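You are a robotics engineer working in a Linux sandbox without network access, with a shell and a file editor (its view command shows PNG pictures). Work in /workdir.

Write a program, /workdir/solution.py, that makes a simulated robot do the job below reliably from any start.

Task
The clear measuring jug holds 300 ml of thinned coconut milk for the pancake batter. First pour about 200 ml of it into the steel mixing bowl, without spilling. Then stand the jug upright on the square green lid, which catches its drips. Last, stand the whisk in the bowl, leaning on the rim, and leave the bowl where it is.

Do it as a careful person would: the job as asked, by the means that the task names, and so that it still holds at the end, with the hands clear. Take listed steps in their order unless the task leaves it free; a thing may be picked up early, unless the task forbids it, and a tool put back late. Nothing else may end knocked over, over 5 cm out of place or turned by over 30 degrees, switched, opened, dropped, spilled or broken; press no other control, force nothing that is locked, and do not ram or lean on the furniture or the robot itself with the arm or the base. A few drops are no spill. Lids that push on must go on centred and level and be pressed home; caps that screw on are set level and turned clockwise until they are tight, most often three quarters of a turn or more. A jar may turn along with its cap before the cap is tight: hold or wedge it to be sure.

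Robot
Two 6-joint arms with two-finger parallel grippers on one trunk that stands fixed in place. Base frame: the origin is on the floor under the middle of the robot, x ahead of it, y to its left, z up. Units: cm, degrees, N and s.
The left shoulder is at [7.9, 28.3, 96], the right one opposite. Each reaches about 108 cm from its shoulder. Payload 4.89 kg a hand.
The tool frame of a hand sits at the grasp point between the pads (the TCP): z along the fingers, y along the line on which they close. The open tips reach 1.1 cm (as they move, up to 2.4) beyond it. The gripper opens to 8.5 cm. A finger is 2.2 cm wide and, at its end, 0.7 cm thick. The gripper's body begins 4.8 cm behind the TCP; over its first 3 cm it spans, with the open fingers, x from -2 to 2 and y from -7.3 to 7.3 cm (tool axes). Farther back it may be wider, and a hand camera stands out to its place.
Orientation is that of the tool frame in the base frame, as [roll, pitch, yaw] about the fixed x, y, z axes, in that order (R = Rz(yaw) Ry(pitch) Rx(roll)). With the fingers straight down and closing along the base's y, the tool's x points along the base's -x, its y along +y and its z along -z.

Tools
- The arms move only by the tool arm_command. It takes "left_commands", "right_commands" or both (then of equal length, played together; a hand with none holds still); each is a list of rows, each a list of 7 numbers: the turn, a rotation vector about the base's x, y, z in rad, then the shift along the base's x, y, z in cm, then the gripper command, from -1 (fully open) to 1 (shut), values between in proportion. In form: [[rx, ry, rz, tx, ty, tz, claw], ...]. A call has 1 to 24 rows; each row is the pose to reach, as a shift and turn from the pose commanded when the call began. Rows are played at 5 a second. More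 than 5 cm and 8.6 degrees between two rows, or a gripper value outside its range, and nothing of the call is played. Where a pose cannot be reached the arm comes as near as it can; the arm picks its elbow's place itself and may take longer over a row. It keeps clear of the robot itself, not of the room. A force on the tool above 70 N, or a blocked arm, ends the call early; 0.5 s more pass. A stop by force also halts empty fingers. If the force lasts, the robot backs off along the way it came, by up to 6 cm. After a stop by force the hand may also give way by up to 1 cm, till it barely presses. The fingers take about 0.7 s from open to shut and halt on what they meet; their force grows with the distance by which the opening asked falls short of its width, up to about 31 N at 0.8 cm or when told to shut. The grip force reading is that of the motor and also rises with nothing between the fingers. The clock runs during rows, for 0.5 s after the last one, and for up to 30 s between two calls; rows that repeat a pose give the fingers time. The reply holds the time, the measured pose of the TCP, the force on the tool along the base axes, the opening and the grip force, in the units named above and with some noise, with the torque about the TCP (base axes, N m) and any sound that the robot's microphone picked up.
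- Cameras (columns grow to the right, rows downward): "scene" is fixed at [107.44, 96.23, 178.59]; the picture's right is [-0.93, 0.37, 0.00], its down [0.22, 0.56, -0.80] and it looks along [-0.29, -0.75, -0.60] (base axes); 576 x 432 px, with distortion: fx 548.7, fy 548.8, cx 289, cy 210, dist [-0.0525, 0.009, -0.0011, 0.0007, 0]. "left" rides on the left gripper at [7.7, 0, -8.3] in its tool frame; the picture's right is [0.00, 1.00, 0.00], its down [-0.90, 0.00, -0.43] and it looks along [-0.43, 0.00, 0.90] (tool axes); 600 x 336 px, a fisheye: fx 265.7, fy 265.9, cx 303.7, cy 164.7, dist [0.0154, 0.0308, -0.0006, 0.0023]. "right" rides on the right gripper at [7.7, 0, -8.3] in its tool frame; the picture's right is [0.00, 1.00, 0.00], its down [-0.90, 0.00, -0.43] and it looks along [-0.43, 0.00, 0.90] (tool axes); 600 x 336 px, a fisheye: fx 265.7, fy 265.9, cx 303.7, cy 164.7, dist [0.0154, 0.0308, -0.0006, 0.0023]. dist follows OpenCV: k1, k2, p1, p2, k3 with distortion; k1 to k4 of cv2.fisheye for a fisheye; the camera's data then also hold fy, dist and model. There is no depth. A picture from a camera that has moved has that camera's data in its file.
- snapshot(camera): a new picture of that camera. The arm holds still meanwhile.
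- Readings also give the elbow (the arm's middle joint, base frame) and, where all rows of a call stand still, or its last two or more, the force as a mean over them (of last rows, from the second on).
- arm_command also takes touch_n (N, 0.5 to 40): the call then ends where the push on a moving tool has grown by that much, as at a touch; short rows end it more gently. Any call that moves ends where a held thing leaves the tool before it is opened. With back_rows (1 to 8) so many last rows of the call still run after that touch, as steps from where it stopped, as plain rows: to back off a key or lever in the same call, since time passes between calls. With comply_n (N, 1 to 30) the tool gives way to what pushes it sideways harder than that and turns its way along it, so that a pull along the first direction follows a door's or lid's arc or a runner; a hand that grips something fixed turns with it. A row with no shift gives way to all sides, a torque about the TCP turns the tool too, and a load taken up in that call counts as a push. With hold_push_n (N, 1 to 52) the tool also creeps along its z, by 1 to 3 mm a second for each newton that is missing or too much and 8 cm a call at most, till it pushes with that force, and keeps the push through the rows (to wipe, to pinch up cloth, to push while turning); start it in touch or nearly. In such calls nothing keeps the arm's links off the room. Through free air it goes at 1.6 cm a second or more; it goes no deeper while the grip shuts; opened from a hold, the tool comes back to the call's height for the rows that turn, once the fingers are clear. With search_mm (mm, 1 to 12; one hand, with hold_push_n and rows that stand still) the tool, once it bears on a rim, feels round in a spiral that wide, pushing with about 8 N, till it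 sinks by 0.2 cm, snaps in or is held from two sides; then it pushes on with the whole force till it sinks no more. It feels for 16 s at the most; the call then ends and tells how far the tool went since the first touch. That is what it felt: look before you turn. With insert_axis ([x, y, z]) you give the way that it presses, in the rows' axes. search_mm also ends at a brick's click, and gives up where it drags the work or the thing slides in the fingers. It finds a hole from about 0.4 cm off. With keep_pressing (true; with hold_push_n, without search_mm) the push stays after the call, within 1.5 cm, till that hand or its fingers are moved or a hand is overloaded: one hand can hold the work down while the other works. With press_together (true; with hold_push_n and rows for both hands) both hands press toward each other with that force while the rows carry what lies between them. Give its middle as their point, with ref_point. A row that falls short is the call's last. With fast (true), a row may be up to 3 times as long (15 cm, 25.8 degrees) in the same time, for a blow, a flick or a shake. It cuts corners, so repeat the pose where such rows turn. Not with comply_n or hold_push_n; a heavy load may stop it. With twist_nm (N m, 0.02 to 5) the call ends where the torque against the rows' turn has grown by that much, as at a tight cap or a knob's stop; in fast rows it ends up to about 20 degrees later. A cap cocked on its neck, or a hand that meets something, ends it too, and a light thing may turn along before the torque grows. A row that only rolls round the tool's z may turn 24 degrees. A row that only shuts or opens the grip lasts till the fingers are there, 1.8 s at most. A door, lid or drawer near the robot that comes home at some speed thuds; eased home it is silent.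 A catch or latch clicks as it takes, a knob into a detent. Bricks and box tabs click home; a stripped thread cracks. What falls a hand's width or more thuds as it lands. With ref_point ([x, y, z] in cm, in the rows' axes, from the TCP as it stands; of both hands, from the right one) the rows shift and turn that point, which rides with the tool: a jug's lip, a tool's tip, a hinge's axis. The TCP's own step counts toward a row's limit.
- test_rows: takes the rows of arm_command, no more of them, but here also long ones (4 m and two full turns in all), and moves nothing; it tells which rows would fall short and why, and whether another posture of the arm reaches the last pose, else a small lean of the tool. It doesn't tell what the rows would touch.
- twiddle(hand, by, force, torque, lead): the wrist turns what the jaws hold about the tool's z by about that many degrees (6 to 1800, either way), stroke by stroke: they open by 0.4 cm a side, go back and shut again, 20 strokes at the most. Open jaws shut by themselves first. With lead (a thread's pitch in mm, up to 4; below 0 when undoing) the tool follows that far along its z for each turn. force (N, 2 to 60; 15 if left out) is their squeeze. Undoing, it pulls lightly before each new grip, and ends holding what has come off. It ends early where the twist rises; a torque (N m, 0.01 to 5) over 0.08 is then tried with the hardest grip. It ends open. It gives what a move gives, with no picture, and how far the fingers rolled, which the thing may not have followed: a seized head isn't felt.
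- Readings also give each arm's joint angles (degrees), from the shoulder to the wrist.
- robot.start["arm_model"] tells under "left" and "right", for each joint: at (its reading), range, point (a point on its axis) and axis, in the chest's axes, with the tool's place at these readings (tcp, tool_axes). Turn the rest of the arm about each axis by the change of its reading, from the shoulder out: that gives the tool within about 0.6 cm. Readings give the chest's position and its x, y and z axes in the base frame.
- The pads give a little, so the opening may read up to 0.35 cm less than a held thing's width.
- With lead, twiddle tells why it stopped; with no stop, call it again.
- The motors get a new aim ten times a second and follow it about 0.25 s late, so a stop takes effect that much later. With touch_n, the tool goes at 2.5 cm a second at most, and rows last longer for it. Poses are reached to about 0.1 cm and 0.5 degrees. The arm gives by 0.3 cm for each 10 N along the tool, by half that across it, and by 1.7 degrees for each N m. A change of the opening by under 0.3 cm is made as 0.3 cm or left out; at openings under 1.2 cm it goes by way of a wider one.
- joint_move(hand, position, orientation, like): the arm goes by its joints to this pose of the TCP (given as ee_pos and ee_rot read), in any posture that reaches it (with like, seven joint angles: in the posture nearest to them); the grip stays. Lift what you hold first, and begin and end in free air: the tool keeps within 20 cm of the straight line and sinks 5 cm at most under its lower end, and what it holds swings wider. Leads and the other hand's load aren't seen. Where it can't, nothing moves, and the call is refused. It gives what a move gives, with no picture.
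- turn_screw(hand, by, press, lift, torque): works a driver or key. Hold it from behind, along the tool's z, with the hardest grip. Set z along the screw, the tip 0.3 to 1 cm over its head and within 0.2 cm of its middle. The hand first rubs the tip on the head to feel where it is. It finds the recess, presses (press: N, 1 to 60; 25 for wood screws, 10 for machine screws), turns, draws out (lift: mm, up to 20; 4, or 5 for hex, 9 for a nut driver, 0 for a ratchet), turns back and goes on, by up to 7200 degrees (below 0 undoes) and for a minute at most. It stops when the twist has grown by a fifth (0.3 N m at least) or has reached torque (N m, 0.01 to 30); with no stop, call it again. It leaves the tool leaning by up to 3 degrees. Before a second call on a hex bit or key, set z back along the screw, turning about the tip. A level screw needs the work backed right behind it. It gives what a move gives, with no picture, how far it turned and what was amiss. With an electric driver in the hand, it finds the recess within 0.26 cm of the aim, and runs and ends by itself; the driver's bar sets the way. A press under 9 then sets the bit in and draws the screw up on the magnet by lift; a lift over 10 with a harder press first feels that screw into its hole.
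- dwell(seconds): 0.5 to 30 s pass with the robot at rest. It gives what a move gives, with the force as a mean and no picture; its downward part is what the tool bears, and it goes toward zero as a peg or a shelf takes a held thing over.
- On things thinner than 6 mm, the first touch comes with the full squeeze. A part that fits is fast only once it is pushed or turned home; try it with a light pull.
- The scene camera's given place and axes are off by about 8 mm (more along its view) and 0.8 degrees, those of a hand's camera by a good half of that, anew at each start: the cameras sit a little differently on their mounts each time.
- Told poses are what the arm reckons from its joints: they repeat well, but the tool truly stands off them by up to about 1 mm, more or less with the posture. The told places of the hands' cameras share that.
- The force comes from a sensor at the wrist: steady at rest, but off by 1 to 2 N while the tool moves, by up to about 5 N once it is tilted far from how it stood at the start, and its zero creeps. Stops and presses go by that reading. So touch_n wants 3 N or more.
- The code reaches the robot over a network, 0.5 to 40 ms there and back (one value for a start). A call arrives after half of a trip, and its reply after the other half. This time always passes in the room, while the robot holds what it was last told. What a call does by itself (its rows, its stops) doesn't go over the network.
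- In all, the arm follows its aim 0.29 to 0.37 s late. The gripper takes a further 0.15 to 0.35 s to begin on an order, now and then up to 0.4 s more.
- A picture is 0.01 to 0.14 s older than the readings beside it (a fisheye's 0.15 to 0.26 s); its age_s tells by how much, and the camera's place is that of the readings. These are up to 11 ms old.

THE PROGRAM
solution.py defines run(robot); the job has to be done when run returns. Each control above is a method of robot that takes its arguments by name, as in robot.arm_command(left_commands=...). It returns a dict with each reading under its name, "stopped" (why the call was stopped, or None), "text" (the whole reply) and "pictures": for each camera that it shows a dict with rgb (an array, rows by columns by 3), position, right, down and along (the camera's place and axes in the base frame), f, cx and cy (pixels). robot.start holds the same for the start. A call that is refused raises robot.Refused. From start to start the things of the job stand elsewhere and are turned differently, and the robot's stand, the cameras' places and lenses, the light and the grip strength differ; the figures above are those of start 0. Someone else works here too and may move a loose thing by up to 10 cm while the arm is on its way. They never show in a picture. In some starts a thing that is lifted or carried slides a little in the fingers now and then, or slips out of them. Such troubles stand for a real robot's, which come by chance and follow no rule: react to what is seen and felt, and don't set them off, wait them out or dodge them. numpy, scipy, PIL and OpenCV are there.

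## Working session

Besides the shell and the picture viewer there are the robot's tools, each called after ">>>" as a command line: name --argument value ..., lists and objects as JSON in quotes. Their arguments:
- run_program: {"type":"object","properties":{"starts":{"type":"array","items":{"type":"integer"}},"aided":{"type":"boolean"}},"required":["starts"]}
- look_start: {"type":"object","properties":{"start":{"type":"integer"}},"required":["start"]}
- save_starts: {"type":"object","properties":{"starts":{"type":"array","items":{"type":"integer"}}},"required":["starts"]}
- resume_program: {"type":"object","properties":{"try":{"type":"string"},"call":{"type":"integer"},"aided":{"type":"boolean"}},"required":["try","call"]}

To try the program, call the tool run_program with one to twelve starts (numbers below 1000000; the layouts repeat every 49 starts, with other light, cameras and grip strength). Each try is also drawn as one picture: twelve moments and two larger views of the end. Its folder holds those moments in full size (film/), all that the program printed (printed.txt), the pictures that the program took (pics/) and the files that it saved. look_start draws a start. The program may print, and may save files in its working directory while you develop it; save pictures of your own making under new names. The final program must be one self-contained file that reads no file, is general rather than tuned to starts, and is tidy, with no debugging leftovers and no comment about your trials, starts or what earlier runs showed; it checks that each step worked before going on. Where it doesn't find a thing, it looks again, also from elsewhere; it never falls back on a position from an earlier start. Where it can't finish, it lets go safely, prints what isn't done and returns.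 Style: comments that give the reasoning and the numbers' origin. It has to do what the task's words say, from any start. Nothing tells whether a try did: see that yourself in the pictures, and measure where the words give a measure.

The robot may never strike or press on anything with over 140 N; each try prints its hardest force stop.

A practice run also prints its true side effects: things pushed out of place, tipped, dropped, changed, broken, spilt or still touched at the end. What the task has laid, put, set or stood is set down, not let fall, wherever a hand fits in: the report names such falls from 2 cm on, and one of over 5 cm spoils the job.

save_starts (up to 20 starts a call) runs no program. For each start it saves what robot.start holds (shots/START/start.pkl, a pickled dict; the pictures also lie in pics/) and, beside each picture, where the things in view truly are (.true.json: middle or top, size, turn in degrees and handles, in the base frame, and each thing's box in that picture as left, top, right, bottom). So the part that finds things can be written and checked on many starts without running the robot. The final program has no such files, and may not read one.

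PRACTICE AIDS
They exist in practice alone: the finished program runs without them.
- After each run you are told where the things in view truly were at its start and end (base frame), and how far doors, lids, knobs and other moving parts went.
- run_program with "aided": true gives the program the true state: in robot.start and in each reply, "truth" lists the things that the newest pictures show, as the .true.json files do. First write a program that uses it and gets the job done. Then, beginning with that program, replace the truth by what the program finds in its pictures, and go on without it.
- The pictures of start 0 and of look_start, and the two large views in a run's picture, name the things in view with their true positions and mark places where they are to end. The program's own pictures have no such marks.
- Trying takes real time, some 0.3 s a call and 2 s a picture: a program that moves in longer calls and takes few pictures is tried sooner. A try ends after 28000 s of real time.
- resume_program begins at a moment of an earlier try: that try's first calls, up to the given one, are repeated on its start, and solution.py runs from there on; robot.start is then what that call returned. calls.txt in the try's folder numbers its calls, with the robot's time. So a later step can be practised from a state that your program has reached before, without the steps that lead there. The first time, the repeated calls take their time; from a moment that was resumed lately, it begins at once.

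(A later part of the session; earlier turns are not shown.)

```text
  55 held v15 0.31 err [-0.23  0.27 -0.58] h+3 tilt 42.4/46 was 42.0 slid 0.5 w0.52 95ml exp 150 [93, 95, 96, 94, 93, 142]
  64 see lid v16+3 0.74 err [-0.02 -0.05  0.05] h+0 tilt 0.0/0
  64 see lid v16+3 0.74 err [-0.02 -0.05  0.05] h-0 tilt 0.0/0
  68 held v19 0.68 err [0.1  0.18 0.01] h-0 tilt 5.4/5 was 0.0 slid 0.4 w0.48 121ml 
   stop 70 stopped in row 7 (left hand): the force on the tool changed by as much as was asked; the commanded pose now li
  76 see stacked jug v20+3 0.51 err [0.08 0.05 0.16] h+2 tilt 1.7/0 82ml
  76 see stacked lid v20+3 0.33 err [-0.   -0.09  0.05] h+1 tilt 0.0/0
  84 see whisk v23+3 0.47 err [-0.08 -0.14  0.  ] h+1 tilt 0.0/0
  84 see whisk v23+3 0.46 err [-0.09 -0.11  0.  ] h+1 tilt 0.0/0
  92 see held whisk v26+3 0.25 err [-0.16 -1.32 -0.94] h+2 tilt 4.0/0
  98 see bowl v29+3 0.57 err [0.09 0.07 0.  ] h+0 tilt 0.0/0
  98 see bowl v29+3 0.56 err [0.09 0.07 0.  ] h+0 tilt 0.0/0
  104 see held whisk v32+3 0.22 err [ 0.94 -0.95 -0.6 ] h+1 tilt 39.7/36
  112 see bowl v35+3 0.53 err [0.24 0.14 0.  ] h+0 tilt 0.0/0
  112 see bowl v35+3 0.53 err [0.23 0.15 0.  ] h+0 tilt 0.0/0
  112 see leaning whisk v35+3 0.37 err [ 0.55 -0.75 -0.26] h+5 tilt 40.1/32
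Done, with 205 ml poured.
time 174.4 cpu 31 calls 114

start 97: the program ran to its end; ended at 266 s after 161 calls; force stops 0; side effects: none; picture: runs/021_start97/film.png
truly, at the start (base frame, cm): measuring jug middle [76.7, -0.8, 86.3], turned -138.0 degrees; steel mixing bowl middle [87.7, 35.4, 85.7], turned -66.0 degrees; green tub lid middle [52.5, -36.6, 80.5], turned 164.0 degrees; whisk middle [53.6, 19.4, 82.7], turned 118.0 degrees; mixing bowl top [87.7, 35.4, 80.4], turned -66.0 degrees; square tub middle [79.5, -34.5, 84.1], turned -82.0 degrees
truly, at the end (base frame, cm): measuring jug middle [51.4, -37.0, 87.1], turned -162.0 degrees; steel mixing bowl middle [87.6, 35.5, 85.7], turned -66.0 degrees; green tub lid middle [52.5, -36.7, 80.5], turned 164.0 degrees; whisk middle [92.6, 32.7, 90.2], turned 148.0 degrees; mixing bowl top [87.6, 35.5, 80.4], turned -66.0 degrees
  stop 42 stopped in row 8 (left hand): the force on the tool changed by as much as was asked; the commanded pose now li
  70 see bowl v12+7 0.78 err [-0.15 -0.09  0.  ] h+0 tilt 0.0/0
  70 see lid v12+7 0.93 err [ 0.1  -0.17  0.05] h+1 tilt 0.0/0
  70 see jug v12+7 0.56 err [ 0.1  -0.14 -0.05] h-0 tilt 0.0/0 298ml
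  70 see jug v12+7 0.56 err [ 0.1  -0.13 -0.05] h-0 tilt 0.0/0 297ml
  70 see whisk v12+7 0.53 err [ 0.08 -0.27  0.  ] h+3 tilt 0.0/0
  76 see jug v19+3 0.52 err [-0.17  0.04 -0.05] h-3 tilt 0.0/0 313ml
  76 see jug v19+3 0.52 err [-0.18  0.04 -0.05] h-3 tilt 0.0/0 314ml
  82 held v22 0.62 err [ 0.18  0.14 -0.29] h-1 tilt 2.9/1 was 0.0 slid 0.5 w0.55 290ml 
  88 see bowl v23+3 0.78 err [-0.14 -0.03  0.  ] h+0 tilt 0.0/0
  88 see bowl v23+3 0.78 err [-0.14 -0.03  0.  ] h+0 tilt 0.0/0
  93 held v26 0.53 err [-0.19  0.17 -0.18] h-0 tilt 42.2/44 was 42.0 slid 0.2 w0.55 332ml exp 300 [330, 330, 331, 333, 333, 332]
  pour at 62.3
  99 held v27 0.50 err [-0.15  0.13 -0.38] h-0 tilt 42.0/44 was 42.0 slid 0.4 w0.55 141ml exp 150 [139, 140, 141, 141, 141, 142]
  pour at 64.7
  105 held v28 0.53 err [-0.11  0.1  -0.28] h-2 tilt 43.0/43 was 42.0 slid 0.3 w0.55 103ml exp 110 [102, 103, 103, 104, 105, 105]
  112 see lid v29+3 0.96 err [-0.01 -0.14  0.05] h+0 tilt 0.0/0
  112 see lid v29+3 0.96 err [-0.01 -0.14  0.05] h+0 tilt 0.0/0
  116 held v32 0.49 err [ 0.51  0.05 -0.72] h-3 tilt 3.0/3 was 0.0 slid 1.1 w0.47 64ml 
   stop 118 stopped in row 11 (left hand): the force on the tool changed by as much as was asked; the commanded pose now l
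  124 see stacked jug v33+3 0.46 err [ 0.09  0.17 -0.12] h-4 tilt 3.8/4 86ml
  124 see stacked lid v33+3 0.31 err [-0.07 -0.1   0.05] h+1 tilt 0.0/0
  131 see whisk v36+3 0.50 err [ 0.03 -0.17  0.  ] h+3 tilt 0.0/0
  131 see whisk v36+3 0.50 err [ 0.04 -0.17  0.  ] h+3 tilt 0.0/0
  139 see held whisk v39+3 0.36 err [-0.14 -0.17 -0.01] h+2 tilt 1.5/0
  145 see bowl v42+3 0.66 err [-0.11 -0.08  0.  ] h+0 tilt 0.0/0
  145 see bowl v42+3 0.66 err [-0.11 -0.08  0.  ] h+0 tilt 0.0/0
  151 see held whisk v45+3 0.26 err [ 0.29 -0.39 -0.02] h+2 tilt 40.1/41
   stop 153 stopped in row 5 (left hand): the force on the tool changed by as much as was asked; the commanded pose now li
  159 see bowl v48+3 0.52 err [-0.03 -0.1   0.  ] h+0 tilt 0.0/0
  159 see bowl v48+3 0.52 err [-0.04 -0.09  0.  ] h+0 tilt 0.0/0
  159 see leaning whisk v48+3 0.47 err [ 0.45 -0.62 -0.06] h+4 tilt 42.2/37
Done, with 197 ml poured.
time 266.2 cpu 49 calls 161
```

```bash
cd /workdir; ls; wc -l src/*.py dev/log.py; cat src/00_head.py src/10_geom.py src/20_arm.py
```

```text
cache
dev
pics
runs
shots
solution.py
src
start0
tools
v
   34 src/00_head.py
   88 src/10_geom.py
  169 src/20_arm.py
  144 src/30_view.py
   92 src/32_shapes.py
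  116 src/34_fit.py
   50 src/36_eyes.py
  188 src/40_plan.py
  419 src/50_job.py
   62 dev/log.py
 1362 total
"""Pour 200 ml from the jug into the bowl, stand the jug on the green lid, stand the whisk in the bowl.

Lengths are in cm, angles in degrees, volumes in ml. A pose is a 4 x 4 matrix in the base frame.
"""
import collections
import functools
import itertools

import cv2
import numpy as np
from scipy.ndimage import gaussian_filter1d, maximum_filter
from scipy.optimize import brentq, least_squares
from scipy.spatial.transform import Rotation

TOLD_MILK, TO_POUR = 300.0, 200.0
WIDEST = 8.5
COUNTER = 80.0
JUG_HEIGHT, JUG_RIM, JUG_LIP, JUG_REACH = 12.5, 6.55, 8.5, 9.6
JUG_FLOOR, JUG_INSIDE, JUG_FLARE = 0.4, 5.0, 0.09
BOWL_HEIGHT, BOWL_RIM = 11.4, 11.4
LID_SEAT, LID_HALF = 0.6, 5.35
WHISK_RADIUS = 2.7
SHELF_FRONT, SHELF_UNDERSIDE = 92.0, 142.0
UP = np.array([0.0, 0.0, 1.0])


class Trouble(Exception):
    """A step did not work, and the message says how."""




class Lost(Trouble):
    """A thing is nowhere to be seen, so trying again won't help."""
# ---------------------------------------------------------------- geometry

def pose(position, rotation):
    result = np.eye(4)
    result[:3, :3], result[:3, 3] = rotation, position
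    return result


def shift(x, y, z):
    return pose([x, y, z], np.eye(3))


def turn(axis, degrees):
    c, s = np.cos(np.radians(degrees)), np.sin(np.radians(degrees))
    i, j = {"x": (1, 2), "y": (2, 0), "z": (0, 1)}[axis]
    result = np.eye(4)
    result[i, i], result[i, j], result[j, i], result[j, j] = c, -s, s, c
    return result


def nudge(six):
    """The small motion made of a shift (cm) and a rotation vector (degrees)."""
    return pose(six[:3], Rotation.from_rotvec(six[3:], degrees=True).as_matrix())


def standing(place, heading, height=0.0):
    """The pose of a thing that is upright at this place, this high over the counter."""
    return shift(place[0], place[1], COUNTER + height) @ turn("z", heading)


def apply(frame, points):
    return np.asarray(points) @ frame[:3, :3].T + frame[:3, 3]


def unit(vectors):
    return vectors / np.maximum(np.linalg.norm(vectors, axis=-1, keepdims=True), 1e-9)


def wrap(degrees):
    return (degrees + 180) % 360 - 180


def bearing(vector):
    return np.degrees(np.arctan2(vector[1], vector[0]))


def heading_of(frame):
    return bearing(frame[:2, 0])


def tilt_of(frame):
    return np.degrees(np.arccos(np.clip(frame[2, 2], -1, 1)))


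def apart(a, b):
    """The level distance between two poses."""
    return np.linalg.norm(a[:2, 3] - b[:2, 3])


def turn_between(a, b):
    return Rotation.from_matrix(b[:3, :3] @ a[:3, :3].T).as_rotvec()


def blend(a, b, share):
    rotation = Rotation.from_rotvec(turn_between(a, b) * share).as_matrix() @ a[:3, :3]
    return pose(a[:3, 3] + (b[:3, 3] - a[:3, 3]) * share, rotation)


def distance_to_segment(points, a, b):
    share = np.sum((points - a) * (b - a), -1) / np.sum((b - a) ** 2, -1)
    return np.linalg.norm(points - a - np.clip(share, 0, 1)[..., None] * (b - a), axis=-1)


def paced(keys, cm, degrees):
    """Rows from the first key pose through the others, at most so far apart, easing in and out."""
    lengths = [max(np.linalg.norm(b[:3, 3] - a[:3, 3]) / cm,
                   np.degrees(np.linalg.norm(turn_between(a, b))) / degrees, 1e-6)
               for a, b in zip(keys, keys[1:])]
    marks = np.r_[0, np.cumsum(lengths)]
    steps = np.ones(int(np.ceil(marks[-1])) + 1)
    steps[[0, -1]] = 0.5
    rows = []
    for mark in np.cumsum(steps) / steps.sum() * marks[-1]:
        i = min(np.searchsorted(marks, mark) - 1, len(lengths) - 1)
        rows.append(blend(keys[i], keys[i + 1], (mark - marks[i]) / lengths[i]))
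    return rows


# ---------------------------------------------------------------- the arms

class Kinematics:
    """Closed-form kinematics of one arm in the posture it starts in: elbow up, wrist not flipped."""

    # Distances between the joint axes of robot.start["arm_model"]: upper arm, forearm, the wrist's
    # offset from the arm's plane, first to last wrist joint, and from there to the TCP.
    UPPER, FORE, OFFSET, WRIST, HAND = 42.5, 39.2, 13.4, 10.0, 24.2
    # Balls (x, y, z, radius) round the half-open gripper in its own frame: pads, knuckles, body, camera.
    GRIPPER = np.array([[0, 2.6, 0.7, 1.7], [0, -2.6, 0.7, 1.7], [0, 4.2, -6.5, 2.8], [0, -4.2, -6.5, 2.8],
                        [0, 0, -11, 4.5], [0, 0, -17, 4.5], [7.7, 0, -9.5, 3.0]])

    def __init__(self, model, chest):
        self.base = np.add(model["point"][0], chest)
        self.mirror = np.sign(model["axis"][0][2])
        self.limits = np.delete(model["range"], 2, axis=0)  # the third of the seven readings is a dummy

    def plane(self, azimuth):
        ahead = np.stack([np.cos(azimuth), np.sin(azimuth), 0 * azimuth], -1)
        return ahead, np.cross(UP, ahead)

    def forward(self, joints):
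        q = np.radians(joints)
        ahead, side = self.plane(self.mirror * q[0])
        upper, fore, link = (ahead * np.sin(a) + UP * np.cos(a)
                             for a in (q[1], q[1] + q[2], q[1] + q[2] - q[3] + np.pi / 2))
        z = self.mirror * np.cos(q[4]) * side + np.sin(q[4]) * np.cross(side, link)
        x = -link * np.cos(q[5]) - np.cross(z, link) * np.sin(self.mirror * q[5])
        position = (self.base + self.UPPER * upper + self.FORE * fore + self.mirror * self.OFFSET * side
                    + self.WRIST * link + self.HAND * z)
        return pose(position, np.column_stack([x, np.cross(z, x), z]))

    def inverse(self, tools):
        """For tool poses: the joint angles, the reach left over, and the elbow and wrist points."""
        x, z = tools[..., :3, 0], tools[..., :3, 2]
        wrist = tools[..., :3, 3] - self.HAND * z - self.base
        radius = np.maximum(np.hypot(wrist[..., 0], wrist[..., 1]), self.OFFSET)
        azimuth = np.arctan2(wrist[..., 1], wrist[..., 0]) - self.mirror * np.arcsin(self.OFFSET / radius)
        ahead, side = self.plane(azimuth)
        link = unit(np.cross(z, side))
        knee = wrist - self.WRIST * link
        out, high = np.sum(knee * ahead, -1), knee[..., 2]
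        span = np.hypot(out, high)
        bend = np.arccos(np.clip((span ** 2 - self.UPPER ** 2 - self.FORE ** 2) / (2 * self.UPPER * self.FORE), -1, 1))
        lean = np.arctan2(out, high) - np.arctan2(self.FORE * np.sin(bend), self.UPPER + self.FORE * np.cos(bend))
        pitch = lean + bend + np.pi / 2 - np.arctan2(np.sum(link * ahead, -1), link[..., 2])
        swing = np.arccos(np.clip(self.mirror * np.sum(z * side, -1), -1, 1))
        roll = self.mirror * np.arctan2(np.sum(np.cross(x, link) * z, -1), -np.sum(link * x, -1))
        joints = np.degrees(np.stack([self.mirror * azimuth, lean, bend, pitch, swing, roll], -1))
        middle = self.limits[3].mean()
        joints[..., 3] = wrap(joints[..., 3] - middle) + middle
        elbow = self.UPPER * (ahead * np.sin(lean)[..., None] + UP * np.cos(lean)[..., None])
        forearm_end = knee - self.mirror * self.OFFSET * side
        points = np.stack([elbow, forearm_end, knee, wrist], -2) + self.base
        return joints, self.UPPER + self.FORE - span, points

    def room(self, tools, obstacles=()):
        """How easily the arm takes these poses: the least of its margins, in cm; below 0 it doesn't.

        Obstacles are upright cylinders (x, y, radius, height). Three degrees of a joint count as 1 cm.
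        """
        tools = np.asarray(tools)
        joints, reach, points = self.inverse(tools)
        to_limit = np.minimum(joints - self.limits[:, 0], self.limits[:, 1] - joints).min(-1)
        to_singular = 90 - np.abs(joints[..., 4] - 90)
        centres = np.einsum("...ij,kj->...ki", tools[..., :3, :3], self.GRIPPER[:, :3]) + tools[..., None, :3, 3]
        to_forearm = distance_to_segment(centres, points[..., :1, :], points[..., 1:2, :]) - self.GRIPPER[:, 3] - 6
        centres = np.concatenate([centres, points[..., 1:, :]], -2)
        radii = np.r_[self.GRIPPER[:, 3], 7, 7, 7]  # the wrist's housings with their caps
        above = centres[..., 2] - COUNTER
        to_shelf = np.maximum(SHELF_FRONT - centres[..., 0], SHELF_UNDERSIDE - centres[..., 2]) - radii
        margins = [reach - 0.6, (to_limit - 3) / 3, (to_singular - 20) / 3, to_forearm.min(-1), to_shelf.min(-1),
                   3 * (above - radii)[..., 2:].min(-1)]  # only the pads may come down to the counter
        for x, y, radius, height in obstacles:
            beside = np.hypot(centres[..., 0] - x, centres[..., 1] - y) - radius
            gap = np.hypot(np.maximum(beside, 0), np.maximum(above - height, 0)) - radii
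            margins.append(3 * gap.min(-1))  # a third as much room to a thing is as good
        return np.min(margins, axis=0)

    def room_along(self, tools, obstacles=()):
        """The same for a whole path, on which the last joint must not leap across its dead zone."""
        tools = np.asarray(tools)
        roll = self.inverse(tools)[0][..., 5]
        leaps = (np.abs(np.diff(roll, axis=-1)) > 150).any(-1)
        return np.where(leaps, -99.0, self.room(tools, obstacles).min(-1))


class Arm:
    """One arm: keeps track of the pose last commanded, since rows are given relative to that."""

    def __init__(self, robot, side):
        self.robot, self.side = robot, side
        self.model = Kinematics(robot.start["arm_model"][side], robot.start["chest position"])
        self.reply = robot.start
        self.aim = self.measured
        self.claw = -1.0

    def reading(self, name):
        return self.reply[f"{self.side}_{name}"]

    @property
    def measured(self):
        return pose(self.reading("ee_pos"), Rotation.from_euler("xyz", self.reading("ee_rot"), degrees=True).as_matrix())

    @property
    def joints(self):
        return self.model.inverse(self.aim)[0]

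    def play(self, poses, **options):
        """Play rows. Returns whether a touch that was asked for ended them; other stops are trouble."""
        while poses:
            # Up to 24 rows a call, and fewer where their rotation vectors would grow past a quarter turn.
            part = list(itertools.takewhile(lambda p: np.linalg.norm(turn_between(self.aim, p)) < 1.6, poses[:24]))
            poses = poses[len(part):]
            rows = [np.r_[turn_between(self.aim, p), p[:3, 3] - self.aim[:3, 3], self.claw].tolist() for p in part]
            try:
                self.reply = self.robot.arm_command(**{self.side + "_commands": rows}, **options)
            except self.robot.Refused as refusal:
                raise Trouble(f"the {self.side} arm refused: {refusal}") from refusal
            self.aim = part[-1]
            fell_short = "out of reach" in self.reply["text"]
            if self.reply["stopped"] or fell_short:
                self.aim = self.measured
                if "touch_n" in options and not fell_short:
                    return True
                raise Trouble(f"the {self.side} arm stopped: {self.reply['stopped'] or 'out of reach'}")
        return False

    def move(self, *keys, cm=4.5, degrees=7.5, **options):
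        return self.play(paced([self.aim, *keys], cm, degrees), **options)

    def rest(self, seconds=0.5):
        self.reply = self.robot.dwell(seconds=seconds)

    def open_to(self, width):
        claw = 1 - 2 * width / WIDEST
        if claw != self.claw:
            self.claw = claw
            self.play([self.aim] * 3)

    def travel(self, goal, obstacles):
        """Take the empty hand to a goal: up, across over all things, and down again.

        Across it goes by its joints, which keeps them within their limits, if need be with the arm drawn in.
        """
        if np.allclose(goal, self.aim, atol=1e-3):
            return
        if np.linalg.norm((goal - self.aim)[:3, 3]) < 3 and np.linalg.norm(turn_between(self.aim, goal)) < 0.25:
            self.move(goal)
            return
        # The pads keep 7 cm over the tallest thing, and over the 16 cm of the small things on the counter.
        over = COUNTER + max([16] + [height for *_, height in obstacles]) + 7

        def raised(tool):
            rise = max(over - tool[2, 3], 0)
            inward = unit((self.model.base - tool[:3, 3]) * [1, 1, 0])
            return max((shift(*(rise * (UP + share * inward))) @ tool for share in (0, 0.3, 0.6)),
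                       key=lambda high: min(self.model.room(high, obstacles), ENOUGH))

        start, end = self.model.inverse(np.array([raised(self.aim), raised(goal)]))[0]
        drawn_in = np.r_[(start[0] + end[0]) / 2, 0, 88, 88, 90, (start[5] + end[5]) / 2]
        ends = self.model.room([self.aim, goal], obstacles).min()
        for stations in ([start, end], [start, drawn_in, end]):
            keys = [self.model.forward(a + (b - a) * share)
                    for a, b in zip(stations, stations[1:]) for share in np.linspace(0, 1, 25)]
            if self.model.room(keys, obstacles).min() >= min(ends, 0) and min(k[2, 3] for k in keys) > over - 3:
                self.move(*keys, goal)
                return
        raise Trouble(f"the {self.side} arm has no free way")
```

```bash
cd /workdir; cat src/30_view.py src/32_shapes.py src/34_fit.py src/36_eyes.py
```

```text
# ---------------------------------------------------------------- cameras

MOUNT = shift(7.7, 0, -8.3) @ turn("y", -25.5) @ turn("z", 90)  # a hand's camera in its tool's frame
WORKTOP = ((44, 118), (-62, 62))  # the stretch of counter that the arms can work on


def blurred(image, sigma):
    return cv2.GaussianBlur(image, (0, 0), sigma)


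def slopes(image):
    return cv2.Sobel(image, -1, 1, 0, scale=1 / 8), cv2.Sobel(image, -1, 0, 1, scale=1 / 8)


def level_grid(extent, step, height):
    """Points on a level plane this high over the counter; x grows with the column, y with the row."""
    x, y = np.meshgrid(np.arange(*extent[0], step), np.arange(*extent[1], step))
    return np.stack([x, y, np.full_like(x, COUNTER + height)], -1)


class View:
    """One picture with its camera. Pixels that show the robot's own fingers, or nothing, are NaN."""

    def __init__(self, name, picture, opening=None):
        self.name, self.picture, self.opening = name, picture, opening
        self.told = pose(picture["position"], np.column_stack([picture["right"], picture["down"], picture["along"]]))
        self.camera = self.told
        self.slopes = functools.cache(lambda kind: slopes(blurred(self.image(kind), 0.7)))

    def correct(self, error):
        """Take the camera to sit this much off its told place."""
        self.camera = self.told @ error

    def image(self, kind):
        """The picture as logarithms, so that an edge counts the same in light and shade.

        The milk stands out from the bluish counter most in red, and the lid by green against the rest.
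        """
        red, green, blue = np.moveaxis(self.picture["rgb"] + np.float32(12), -1, 0)  # the 12 damps dark grain
        value = {"grey": (red + green + blue) / 3, "red": red, "green": 2 * green / (red + blue),
                 "reddish": red / green}[kind]
        return np.where(self.blind_spots(), np.nan, np.log(value))

    def blind_spots(self):
        mask = np.zeros(self.picture["rgb"].shape[:2], np.uint8)
        if self.opening is None:
            return mask
        # The fisheye's image circle ends 66 degrees off its axis.
        rows, columns = np.indices(mask.shape)
        mask[np.hypot(columns - self.picture["cx"], rows - self.picture["cy"]) > 1.15 * self.picture["f"]] = 1
        # A finger's outline (y, z) on the side that faces the camera; the tip moves back as it opens.
        half, tip = self.opening / 2, np.interp(self.opening, [2.5, 4.5, 8.5], [2.4, 2.15, 1.1])
        outline = np.array([[half, tip], [half + 0.8, tip], [half + 1.5, tip - 0.9], [half + 1.6, tip - 3.9],
                            [half + 3.6, tip - 4.2], [max(7.3, half + 4.3), -6.8], [half / 2, -6.8],
                            [0.78 * half, tip - 5], [0.78 * half, tip - 2.2], [half, tip]])
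        outline = np.concatenate([np.linspace(a, b, 8) for a, b in zip(outline, outline[1:])])
        fingers = np.zeros_like(mask)
        for side in (1, -1):
            points = np.column_stack([np.full(len(outline), 1.1), side * outline[:, 0], outline[:, 1]])
            cv2.fillPoly(fingers, [self.project(apply(self.told @ np.linalg.inv(MOUNT), points)).astype(np.int32)], 1)
        return mask | cv2.dilate(fingers, np.ones((5, 5), np.uint8))

    def project(self, points):
        """Pixels (column, row) of points, by OpenCV's lens models."""
        x, y, z = np.moveaxis((points - self.camera[:3, 3]) @ self.camera[:3, :3], -1, 0)
        k = self.picture["dist"]
        if self.picture["model"] == "fisheye":
            radius = np.hypot(x, y) + 1e-9
            angle = np.arctan2(radius, z)
            scale = angle * np.polyval([*k[3::-1], 1], angle ** 2) / radius
            x, y = x * scale, y * scale
        else:
            x, y = x / z, y / z
            square = x * x + y * y
            scale = np.polyval([k[4], k[1], k[0], 1], square) + 2 * k[2] * y + 2 * k[3] * x
            x, y = x * scale + k[3] * square, y * scale + k[2] * square
        return np.stack([self.picture["cx"] + self.picture["f"] * x, self.picture["cy"] + self.picture["fy"] * y], -1)

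    def pixel_size(self, points):
        return np.linalg.norm(points - self.camera[:3, 3], axis=-1) / self.picture["f"]

    def sample(self, image, points):
        """What an image of this view shows at a two-dimensional array of points."""
        return cv2.remap(image, self.project(points).astype(np.float32), None, cv2.INTER_LINEAR, borderValue=np.nan)

    def plan(self, image, grid):
        """The image as seen from straight above on a level grid, first smoothed to the grid's step."""
        step = grid[0, 1, 0] - grid[0, 0, 0]
        return self.sample(blurred(image, max(0.5, 0.4 * step / self.pixel_size(grid).min())), grid)


def vein_matches(plans, grid):
    """Spots of the marble's pattern that two views both show: the views' numbers, and where each has it."""
    half, play = 14, 14  # in steps of the grid: patches of 6 cm, and the 3 cm by which a view may be off
    size = 2 * (half + play) + 1
    for (i, first), (j, second) in itertools.combinations(enumerate(plans), 2):
        both = cv2.erode(np.isfinite(first + second).astype(np.uint8), np.ones((2 * half + 1,) * 2), borderValue=0)
        first, second = np.nan_to_num(first), np.nan_to_num(second)
        corners = cv2.goodFeaturesToTrack(first, 120, 0.01, half, mask=both, blockSize=half)
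        second = np.pad(second, half + play)
        for column, row in [] if corners is None else corners[:, 0].astype(int):
            patch = first[row - half:row + half + 1, column - half:column + half + 1]
            scores = cv2.matchTemplate(second[row:row + size, column:column + size], patch, cv2.TM_CCOEFF_NORMED)
            _, best, _, (x, y) = cv2.minMaxLoc(scores[1:-1, 1:-1])
            if best > 0.6 and best >= scores.max():
                near = scores[y:y + 3, x:x + 3]
                off = np.array([x + vertex(*near[1]), y + vertex(*near[:, 1]), 0]) + [1 - play, 1 - play, 0]
                yield i, j, grid[row, column], grid[row, column] + off * (grid[0, 1, 0] - grid[0, 0, 0])


def vertex(before, peak, after):
    """Where the parabola through three evenly spaced values has its top, counted from the middle one."""
    return np.clip((before - after) / np.minimum(2 * (before - 2 * peak + after), -1e-9), -0.5, 0.5)


def mounting_errors(views):
    """How each camera sits off its told place: the errors under which all views agree about the counter."""
    grid = level_grid(WORKTOP, 0.2, 0)
    plans = [view.plan(view.image("grey"), grid) for view in views]
    plans = [np.tanh((plan - blurred(plan, 2.5)) / 0.05) for plan in plans]  # fine pattern, all equally strong
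    matches = list(vein_matches(plans, grid))
    names = sorted({view.name for view in views})
    if len(matches) < 30:
        return {name: np.eye(4) for name in names}
    which = np.array([match[:2] for match in matches])
    spots = np.array([match[2:] for match in matches])
    told = np.array([view.told for view in views])
    rays = np.einsum("mpi,mpij->mpj", spots - told[which, :3, 3], told[which, :3, :3])
    spread = np.linalg.norm(rays, axis=-1).max(-1, keepdims=True) / 600  # half a pixel or so
    # The maker's figures for how far off the cameras are, in cm and degrees.
    likely = np.array([[0.8] * 6 if name == "scene" else [0.45] * 6 for name in names])

    def misfits(errors):
        errors = errors.reshape(-1, 6)
        cameras = np.array([view.told @ nudge(errors[names.index(view.name)]) for view in views])[which]
        eyes, ways = cameras[..., :3, 3], np.einsum("mpij,mpj->mpi", cameras[..., :3, :3], rays)
        hits = eyes + ways * (COUNTER - eyes[..., 2:]) / ways[..., 2:]
        return np.r_[((hits[:, 0] - hits[:, 1])[:, :2] / spread).ravel(), (errors / likely / 2).ravel()]

    errors = np.zeros(likely.size)
    for scale in (8, 3, 1):  # narrowing in on the matches that really lie on the counter
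        errors = least_squares(misfits, errors, loss="cauchy", f_scale=scale).x
    return {name: nudge(six) for name, six in zip(names, errors.reshape(-1, 6))}


# ---------------------------------------------------------------- what the things look like

# A line that a thing shows, in the base frame. It is looked for in one of a view's images, either as a
# band of some width in which anything may be light or dark, or (width 0) as an edge that is lighter inside.
Line = collections.namedtuple("Line", "points image width shown", defaults=[True])


def circle(radius, height, count):
    angles = np.linspace(0, 2 * np.pi, count, endpoint=False)
    return np.column_stack([radius * np.cos(angles), radius * np.sin(angles), np.full(count, height)])


def bowl_lines(place, eye, level):
    return [Line(apply(place, circle(radius, BOWL_HEIGHT - 0.1, 90)), "grey", 0.1) for radius in (10.7, BOWL_RIM)]


def lid_lines(place, eye, level):
    """The lid is a superellipse. Against the counter one sees its far side's top and its near side's foot."""
    ring = circle(1, 0, 80)
    ring *= LID_HALF / np.linalg.norm(ring, ord=4.6, axis=1, keepdims=True)
    near = np.sum(np.cross(np.gradient(ring, axis=0), UP) * (apply(np.linalg.inv(place), eye) - ring), 1) > 0
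    return [Line(apply(place, ring + 1.05 * UP), "green", 0, ~near), Line(apply(place, ring + 0.15 * UP), "green", 0, near)]


def milk_lines(place, eye, level):
    """The outline of the milk in the jug, whose surface lies this far over the middle of the jug's foot."""
    outward, up = circle(1, 0, 90), place[2, :3]
    foot = (JUG_INSIDE + 0.1) * outward + JUG_FLOOR * UP  # the white shows to the middle of the clear wall
    slope = UP + JUG_FLARE * outward
    depth = level - foot @ up
    on_wall = foot + slope * (depth / (slope @ up))[:, None]
    across = up * [1, 1, 0] / max(up[0] ** 2 + up[1] ** 2, 1e-9)
    surface = np.where(depth[:, None] > 0, on_wall, foot + depth[:, None] * across)  # tipped, it bares the floor
    near = np.sum((outward - JUG_FLARE * UP) * (apply(np.linalg.inv(place), eye) - foot), 1) > 0
    return [Line(apply(place, surface), "red", 0, ~near | (depth < 0)), Line(apply(place, foot), "red", 0, near & (depth > 0))]


def milk_volume(place, level):
    """The milk under that level, summed over 200 slices of the jug, each of them a segment of a circle."""
    up, rises = place[2, :3], (np.arange(200) + 0.5) / 200 * (JUG_HEIGHT - JUG_FLOOR)
    radii = JUG_INSIDE + JUG_FLARE * rises
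    reach = np.clip((level - up[2] * (JUG_FLOOR + rises)) / max(np.hypot(up[0], up[1]), 0.02) / radii, -1, 1)
    return np.mean(radii ** 2 * (np.arccos(-reach) + reach * np.sqrt(1 - reach ** 2))) * (JUG_HEIGHT - JUG_FLOOR)


def milk_level(place, volume):
    return brentq(lambda level: milk_volume(place, level) - max(volume, 1), -10, 15)


def scale_lines(place, eye, level):
    """The scales printed on both sides of the jug, each two rails with lettering between, unless seen edge-on."""
    heights = np.linspace(4.3, 10.5, 10)
    rail = np.column_stack([JUG_INSIDE + 0.3 + JUG_FLARE * (heights - JUG_FLOOR), 0 * heights, heights])
    frames = [place @ turn("z", side + off) for side in (90, -90) for off in (-8.4, 0, 8.4)]
    return [Line(apply(frame, rail), "grey", 0.12, abs(unit(apply(np.linalg.inv(frame), eye) - rail)[:, 0]) > 0.2)
            for frame in frames]


def jug_lines(place, eye, level):
    """The clear jug shows by its rim, the V of its spout, its handle, its print and the milk."""
    rim = circle(JUG_RIM, JUG_HEIGHT - 0.1, 110)[5:-4]
    across = np.linspace(-1.5, 1.5, 20)
    spout = np.column_stack([np.minimum(JUG_LIP - 1.2 * abs(across), JUG_LIP - 0.2), across, 0 * across + rim[0, 2]])
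    handle = [np.linspace([-6.8, side, 10.4], [-9.2, side, 10.2], 8) for side in (-0.65, 0.65)]
    heights = np.linspace(3, 10, 16)
    ear = np.column_stack([np.interp(heights, [3, 5, 7.5, 9.3, 10], [-6.5, -8.3, -9.3, -9.3, -9]), 0 * heights, heights])
    return ([Line(apply(place, points), "grey", 0.14) for points in (rim, spout, *handle)]
            + [Line(apply(place, ear), "grey", 0.3)]
            + scale_lines(place, eye, level) + milk_lines(place, eye, level))


def whisk_lines(place, eye, level):
    """The whisk is all streaks: the sheen along its steel handle and the wires. Only the handle's ends run across."""
    lying = place @ shift(0, 0, 1.9) @ turn("y", -4.1)  # on the counter the axis rises toward the balloon
    axis = lying[:3, 0]
    aside = unit(np.cross(axis, eye - lying[:3, 3]))

    def outline(along, radii):
        return lying[:3, 3] + np.outer(along, axis) + np.outer(radii, aside)

    grip, wires = np.linspace(-12.7, -2.5, 16), np.r_[np.linspace(-1, 12, 14), 12.5, 13, 13.4, 13.8, 14.1, 14.3]
    balloon = np.interp(wires, [-1, 2, 5, 8, 10, 12, 13, 13.8, 14.4], [0.55, 1.15, 1.95, 2.5, 2.6, 2.3, 1.85, 1.2, 0.2])
    arc = np.linspace(-0.6, 0.6, 8)
    crown = np.sqrt(0.75 ** 2 - arc ** 2)[:, None] * np.cross(aside, axis)
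    return ([Line(outline(grip, 0 * grip + side), "grey", 0.2) for side in (-0.8, -0.27, 0.27, 0.8)]
            + [Line(outline(wires, balloon * side), "grey", 0.25) for side in (-0.95, -0.5, 0.5, 0.95)]
            + [Line(outline(0 * arc + end, arc) + crown, "grey", 0.15) for end in (-13.1, -1.7)])


SHAPES = {"bowl": bowl_lines, "lid": lid_lines, "jug": jug_lines, "whisk": whisk_lines}


# ---------------------------------------------------------------- finding things

GRAIN = 0.012  # a slope of the logarithmic images, per pixel, that is no more than the cameras' grain
Sighting = collections.namedtuple("Sighting", "place level score")


def line_profiles(view, line, offsets, moved=()):
    """For each visible point of a line: how much the picture looks like the line at these offsets across it,
    and the offsets that the moved copies of the line have there. Offsets are in cm at the point's distance."""
    pixels, size = view.project(line.points), view.pixel_size(line.points)
    along = unit(np.gradient(pixels, axis=0))
    across = along @ [[0, 1], [-1, 0]]
    spots = (pixels[:, None] + across[:, None] * (offsets / size[:, None])[..., None]).astype(np.float32)
    slope = np.stack([cv2.remap(part, spots, None, cv2.INTER_LINEAR, borderValue=np.nan)
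                      for part in view.slopes(line.image)], -1)
    crosswise, lengthwise = (np.einsum("pok,pk->po", slope, way) for way in (across, along))
    # A slope counts by its direction, and only by the logarithm of its strength, so faint lines count too.
    square = crosswise ** 2 + lengthwise ** 2
    match = np.log1p(square / GRAIN ** 2) * (crosswise ** 2 - lengthwise ** 2) / (square + GRAIN ** 2) / 4
    if not line.width:
        match *= crosswise < 0
    shown = line.shown & np.isfinite(match[:, len(offsets) // 2])
    match = gaussian_filter1d(np.nan_to_num(match), max(line.width, 0.04) / (offsets[1] - offsets[0]), axis=1)
    shifts = np.array([np.sum((view.project(copy.points) - pixels) * across, 1) * size for copy in moved])
    return match[shown], shifts.reshape(-1, len(pixels)).T[shown]


def facing(views, jug):
    """The jug that was sighted, turned to where its spout, handle and print agree best with the pictures."""
    def agreement(place):
        return sum(line_profiles(view, line, np.linspace(-0.6, 0.6, 13))[0][:, 6].sum()
                   for view in views for line in jug_lines(place, view.camera[:3, 3], jug.level) if line.width)

    def lettering(place):
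        """How much redder than its rails the lettering on the right side is; that on the left side is not."""
        total = 0
        for view in views:
            before, letters, after = scale_lines(place, view.camera[:3, 3], jug.level)[3:]
            red = view.sample(view.image("reddish"), np.array([before.points, letters.points, after.points]))
            total += np.nansum(([-0.5, 1, -0.5] @ red) * letters.shown)
        return total

    # The rails look the same half a turn round. The factor makes the two measures about equally large.
    best = max((jug.place @ turn("z", angle) for angle in range(0, 360, 4)), key=agreement)
    return max(best, best @ turn("z", 180), key=lambda place: agreement(place) + 40 * lettering(place))


def fit(name, views, guess, level, spread, pivot=np.eye(4)):
    """The pose near a guess in which a thing's lines agree best with the pictures, and its milk's level.

    Spread tells how far off the guess may be: in shift and turn at the pivot (a frame on the thing), and in level.
    Random tries narrow in on the best ones, on profiles that sharpen as they do; a stray edge can't hold that up.
    """
    def state(change):
        return guess @ pivot @ nudge(change[:6] * spread[:6]) @ np.linalg.inv(pivot), level + change[6] * spread[6]

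    def lines(change, view):
        place, height = state(change)
        return SHAPES[name](place, view.camera[:3, 3], height)

    random, spread = np.random.default_rng(0), np.array(spread)
    best, scatter = np.zeros(7), np.eye(7)
    offsets, step = np.linspace(-2.5, 2.5, 167, retstep=True)
    for rounds in (5, 5, 8):
        start = best
        parts = [line_profiles(view, line, offsets, moved) for view in views
                 for line, *moved in zip(lines(start, view), *(lines(start + 0.05 * way, view) for way in np.eye(7)))]
        match, shifts = (np.concatenate(part).astype(np.float32) for part in zip(*parts))
        if len(match) < 20:
            return Sighting(guess, level, 0.0)
        rows = np.indices((len(match), 1000), np.float32)[0]
        for _ in range(rounds):
            tries = random.multivariate_normal(best, scatter, 1000)
            columns = (shifts @ (tries - start).T / (0.05 * step) + len(offsets) // 2).astype(np.float32)
            softened = gaussian_filter1d(match, 0.3 * np.median(columns.std(1)) + 0.1, axis=1)
            scores = cv2.remap(softened, columns, rows, cv2.INTER_LINEAR).mean(0)
            elite = np.argsort(0.002 * np.sum(tries ** 2, 1) - scores)[:80]
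            best, scatter = tries[elite].mean(0), 1.3 * np.cov(tries[elite].T)
    return Sighting(*state(best), scores[elite].mean())


def candidates(name, views, level, extent):
    """The likeliest poses of a thing that stands or lies anywhere in this part of the counter.

    Each of its lines is looked for on the level plane that it lies in. Seen on that plane, the line is
    in the same spot for all views, while whatever is higher or lower is not, and averages out.
    """
    step, reach = 0.4, 40
    far_above = np.array([0, 0, 1000])
    fields = {}
    for line in SHAPES[name](np.eye(4), far_above, level):
        if np.ptp(line.points[:, 2]) < 2:
            fields.setdefault((line.image, round(line.points[:, 2].mean() * 2) / 2), []).append(line)
    scores, headings = 0, np.arange(0, {"bowl": 1, "lid": 90}.get(name, 360), 5)
    for (image, z), lines in fields.items():
        grid = level_grid(np.add(extent, [-reach * step, reach * step]), step / 2, z)
        field, count = 0, 0.5
        for view in views:
            dx, dy = slopes(view.plan(view.image(image), grid))
            doubled = blurred(np.stack([dx * dx - dy * dy, 2 * dx * dy, dx * dx + dy * dy], -1), 1.5)[::2, ::2]
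            field = field + np.nan_to_num(doubled[..., :2] / (doubled[..., 2:] + GRAIN ** 2))
            count = count + np.isfinite(doubled[..., 2:])
        field = (field / count ** 0.75).astype(np.float32)
        templates = np.zeros((len(headings), 2 * reach + 1, 2 * reach + 1, 2), np.float32)
        for template, heading in zip(templates, headings):
            for line in lines:
                points = apply(turn("z", heading), line.points)
                twice = 2 * np.radians(bearing(np.gradient(points, axis=0).T) + 90)
                column, row = np.round(points[:, :2] / step + reach).astype(int).T
                np.add.at(template, (row, column), (np.array([np.cos(twice), np.sin(twice)]) * line.shown).T)
        scores = scores + np.array([cv2.matchTemplate(field, template, cv2.TM_CCORR) for template in templates])
    peaks = np.argwhere(scores == maximum_filter(scores, (9, 9, 9), mode=("wrap", "nearest", "nearest")))
    peaks = peaks[np.argsort(-scores[tuple(peaks.T)])[:3]]
    return [standing(grid[2 * (row + reach), 2 * (column + reach)], headings[i]) for i, row, column in peaks]


# For each way of meeting a thing: how far off a guess may be (x, y, z, the turns about them, the milk's level),
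# and the least score that counts as seen. That lies midway between the thing's score and the bare marble's,
# and lower where the jug hides the lid or the whisk's wires stand against the steel bowl.
SEEING = {
    "bowl": ([0.8, 0.8, 0, 0, 0, 0, 0], 0.3),
    "lid": ([0.6, 0.6, 0, 0, 0, 6, 0], 0.4),
    "jug": ([0.6, 0.6, 0, 0, 0, 3, 0.3], 0.3),
    "whisk": ([0.8, 0.6, 0, 0, 0, 4, 0], 0.33),
    "stacked lid": ([0.3, 0.3, 0, 0, 0, 3, 0], 0.12),
    "stacked jug": ([0.5, 0.5, 0.3, 2, 2, 2, 0.2], 0.3),
    "leaning whisk": ([0.5, 1.2, 0.4, 0, 3, 6, 0], 0.2),
    "held jug": ([0.4, 0.15, 0.6, 2, 3, 1.5, 0.3], 0.3),  # in the tool's axes: between the pads there is no play
    "held whisk": ([0.5, 0.1, 0.4, 0, 3, 1, 0], 0.2),
}


class Eyes:
    """Takes pictures, and finds things in them."""

    def __init__(self, robot):
        self.robot = robot
        self.errors = {}

    def view(self, camera, opening=None):
        view = View(camera, self.robot.snapshot(camera=camera)["pictures"][camera], opening)
        view.correct(self.errors.get(camera, np.eye(4)))
        return view

    def calibrate(self, views):
        self.errors = mounting_errors(views)
        for view in views:
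            view.correct(self.errors[view.name])

    def see(self, kind, views, guess, milk, tool=None):
        """The sighting of a thing near a guess, or None. A held thing turns about the tool."""
        spread, least = SEEING[kind]
        pivot = np.eye(4) if tool is None else np.linalg.inv(guess) @ tool
        sighting = fit(kind.split()[-1], views, guess, milk_level(guess, milk), spread, pivot)
        return sighting if sighting.score > least else None

    def guesses(self, name, views, milk, near=None):
        """Where a thing may be: anywhere, or as far from its last place as someone might have moved it."""
        extent = WORKTOP if near is None else near[:2, 3:] + [-13, 13]
        return candidates(name, views, milk_level(np.eye(4), milk), extent)


def best_of(sightings):
    return max(filter(None, sightings), key=lambda sighting: sighting.score, default=None)
```

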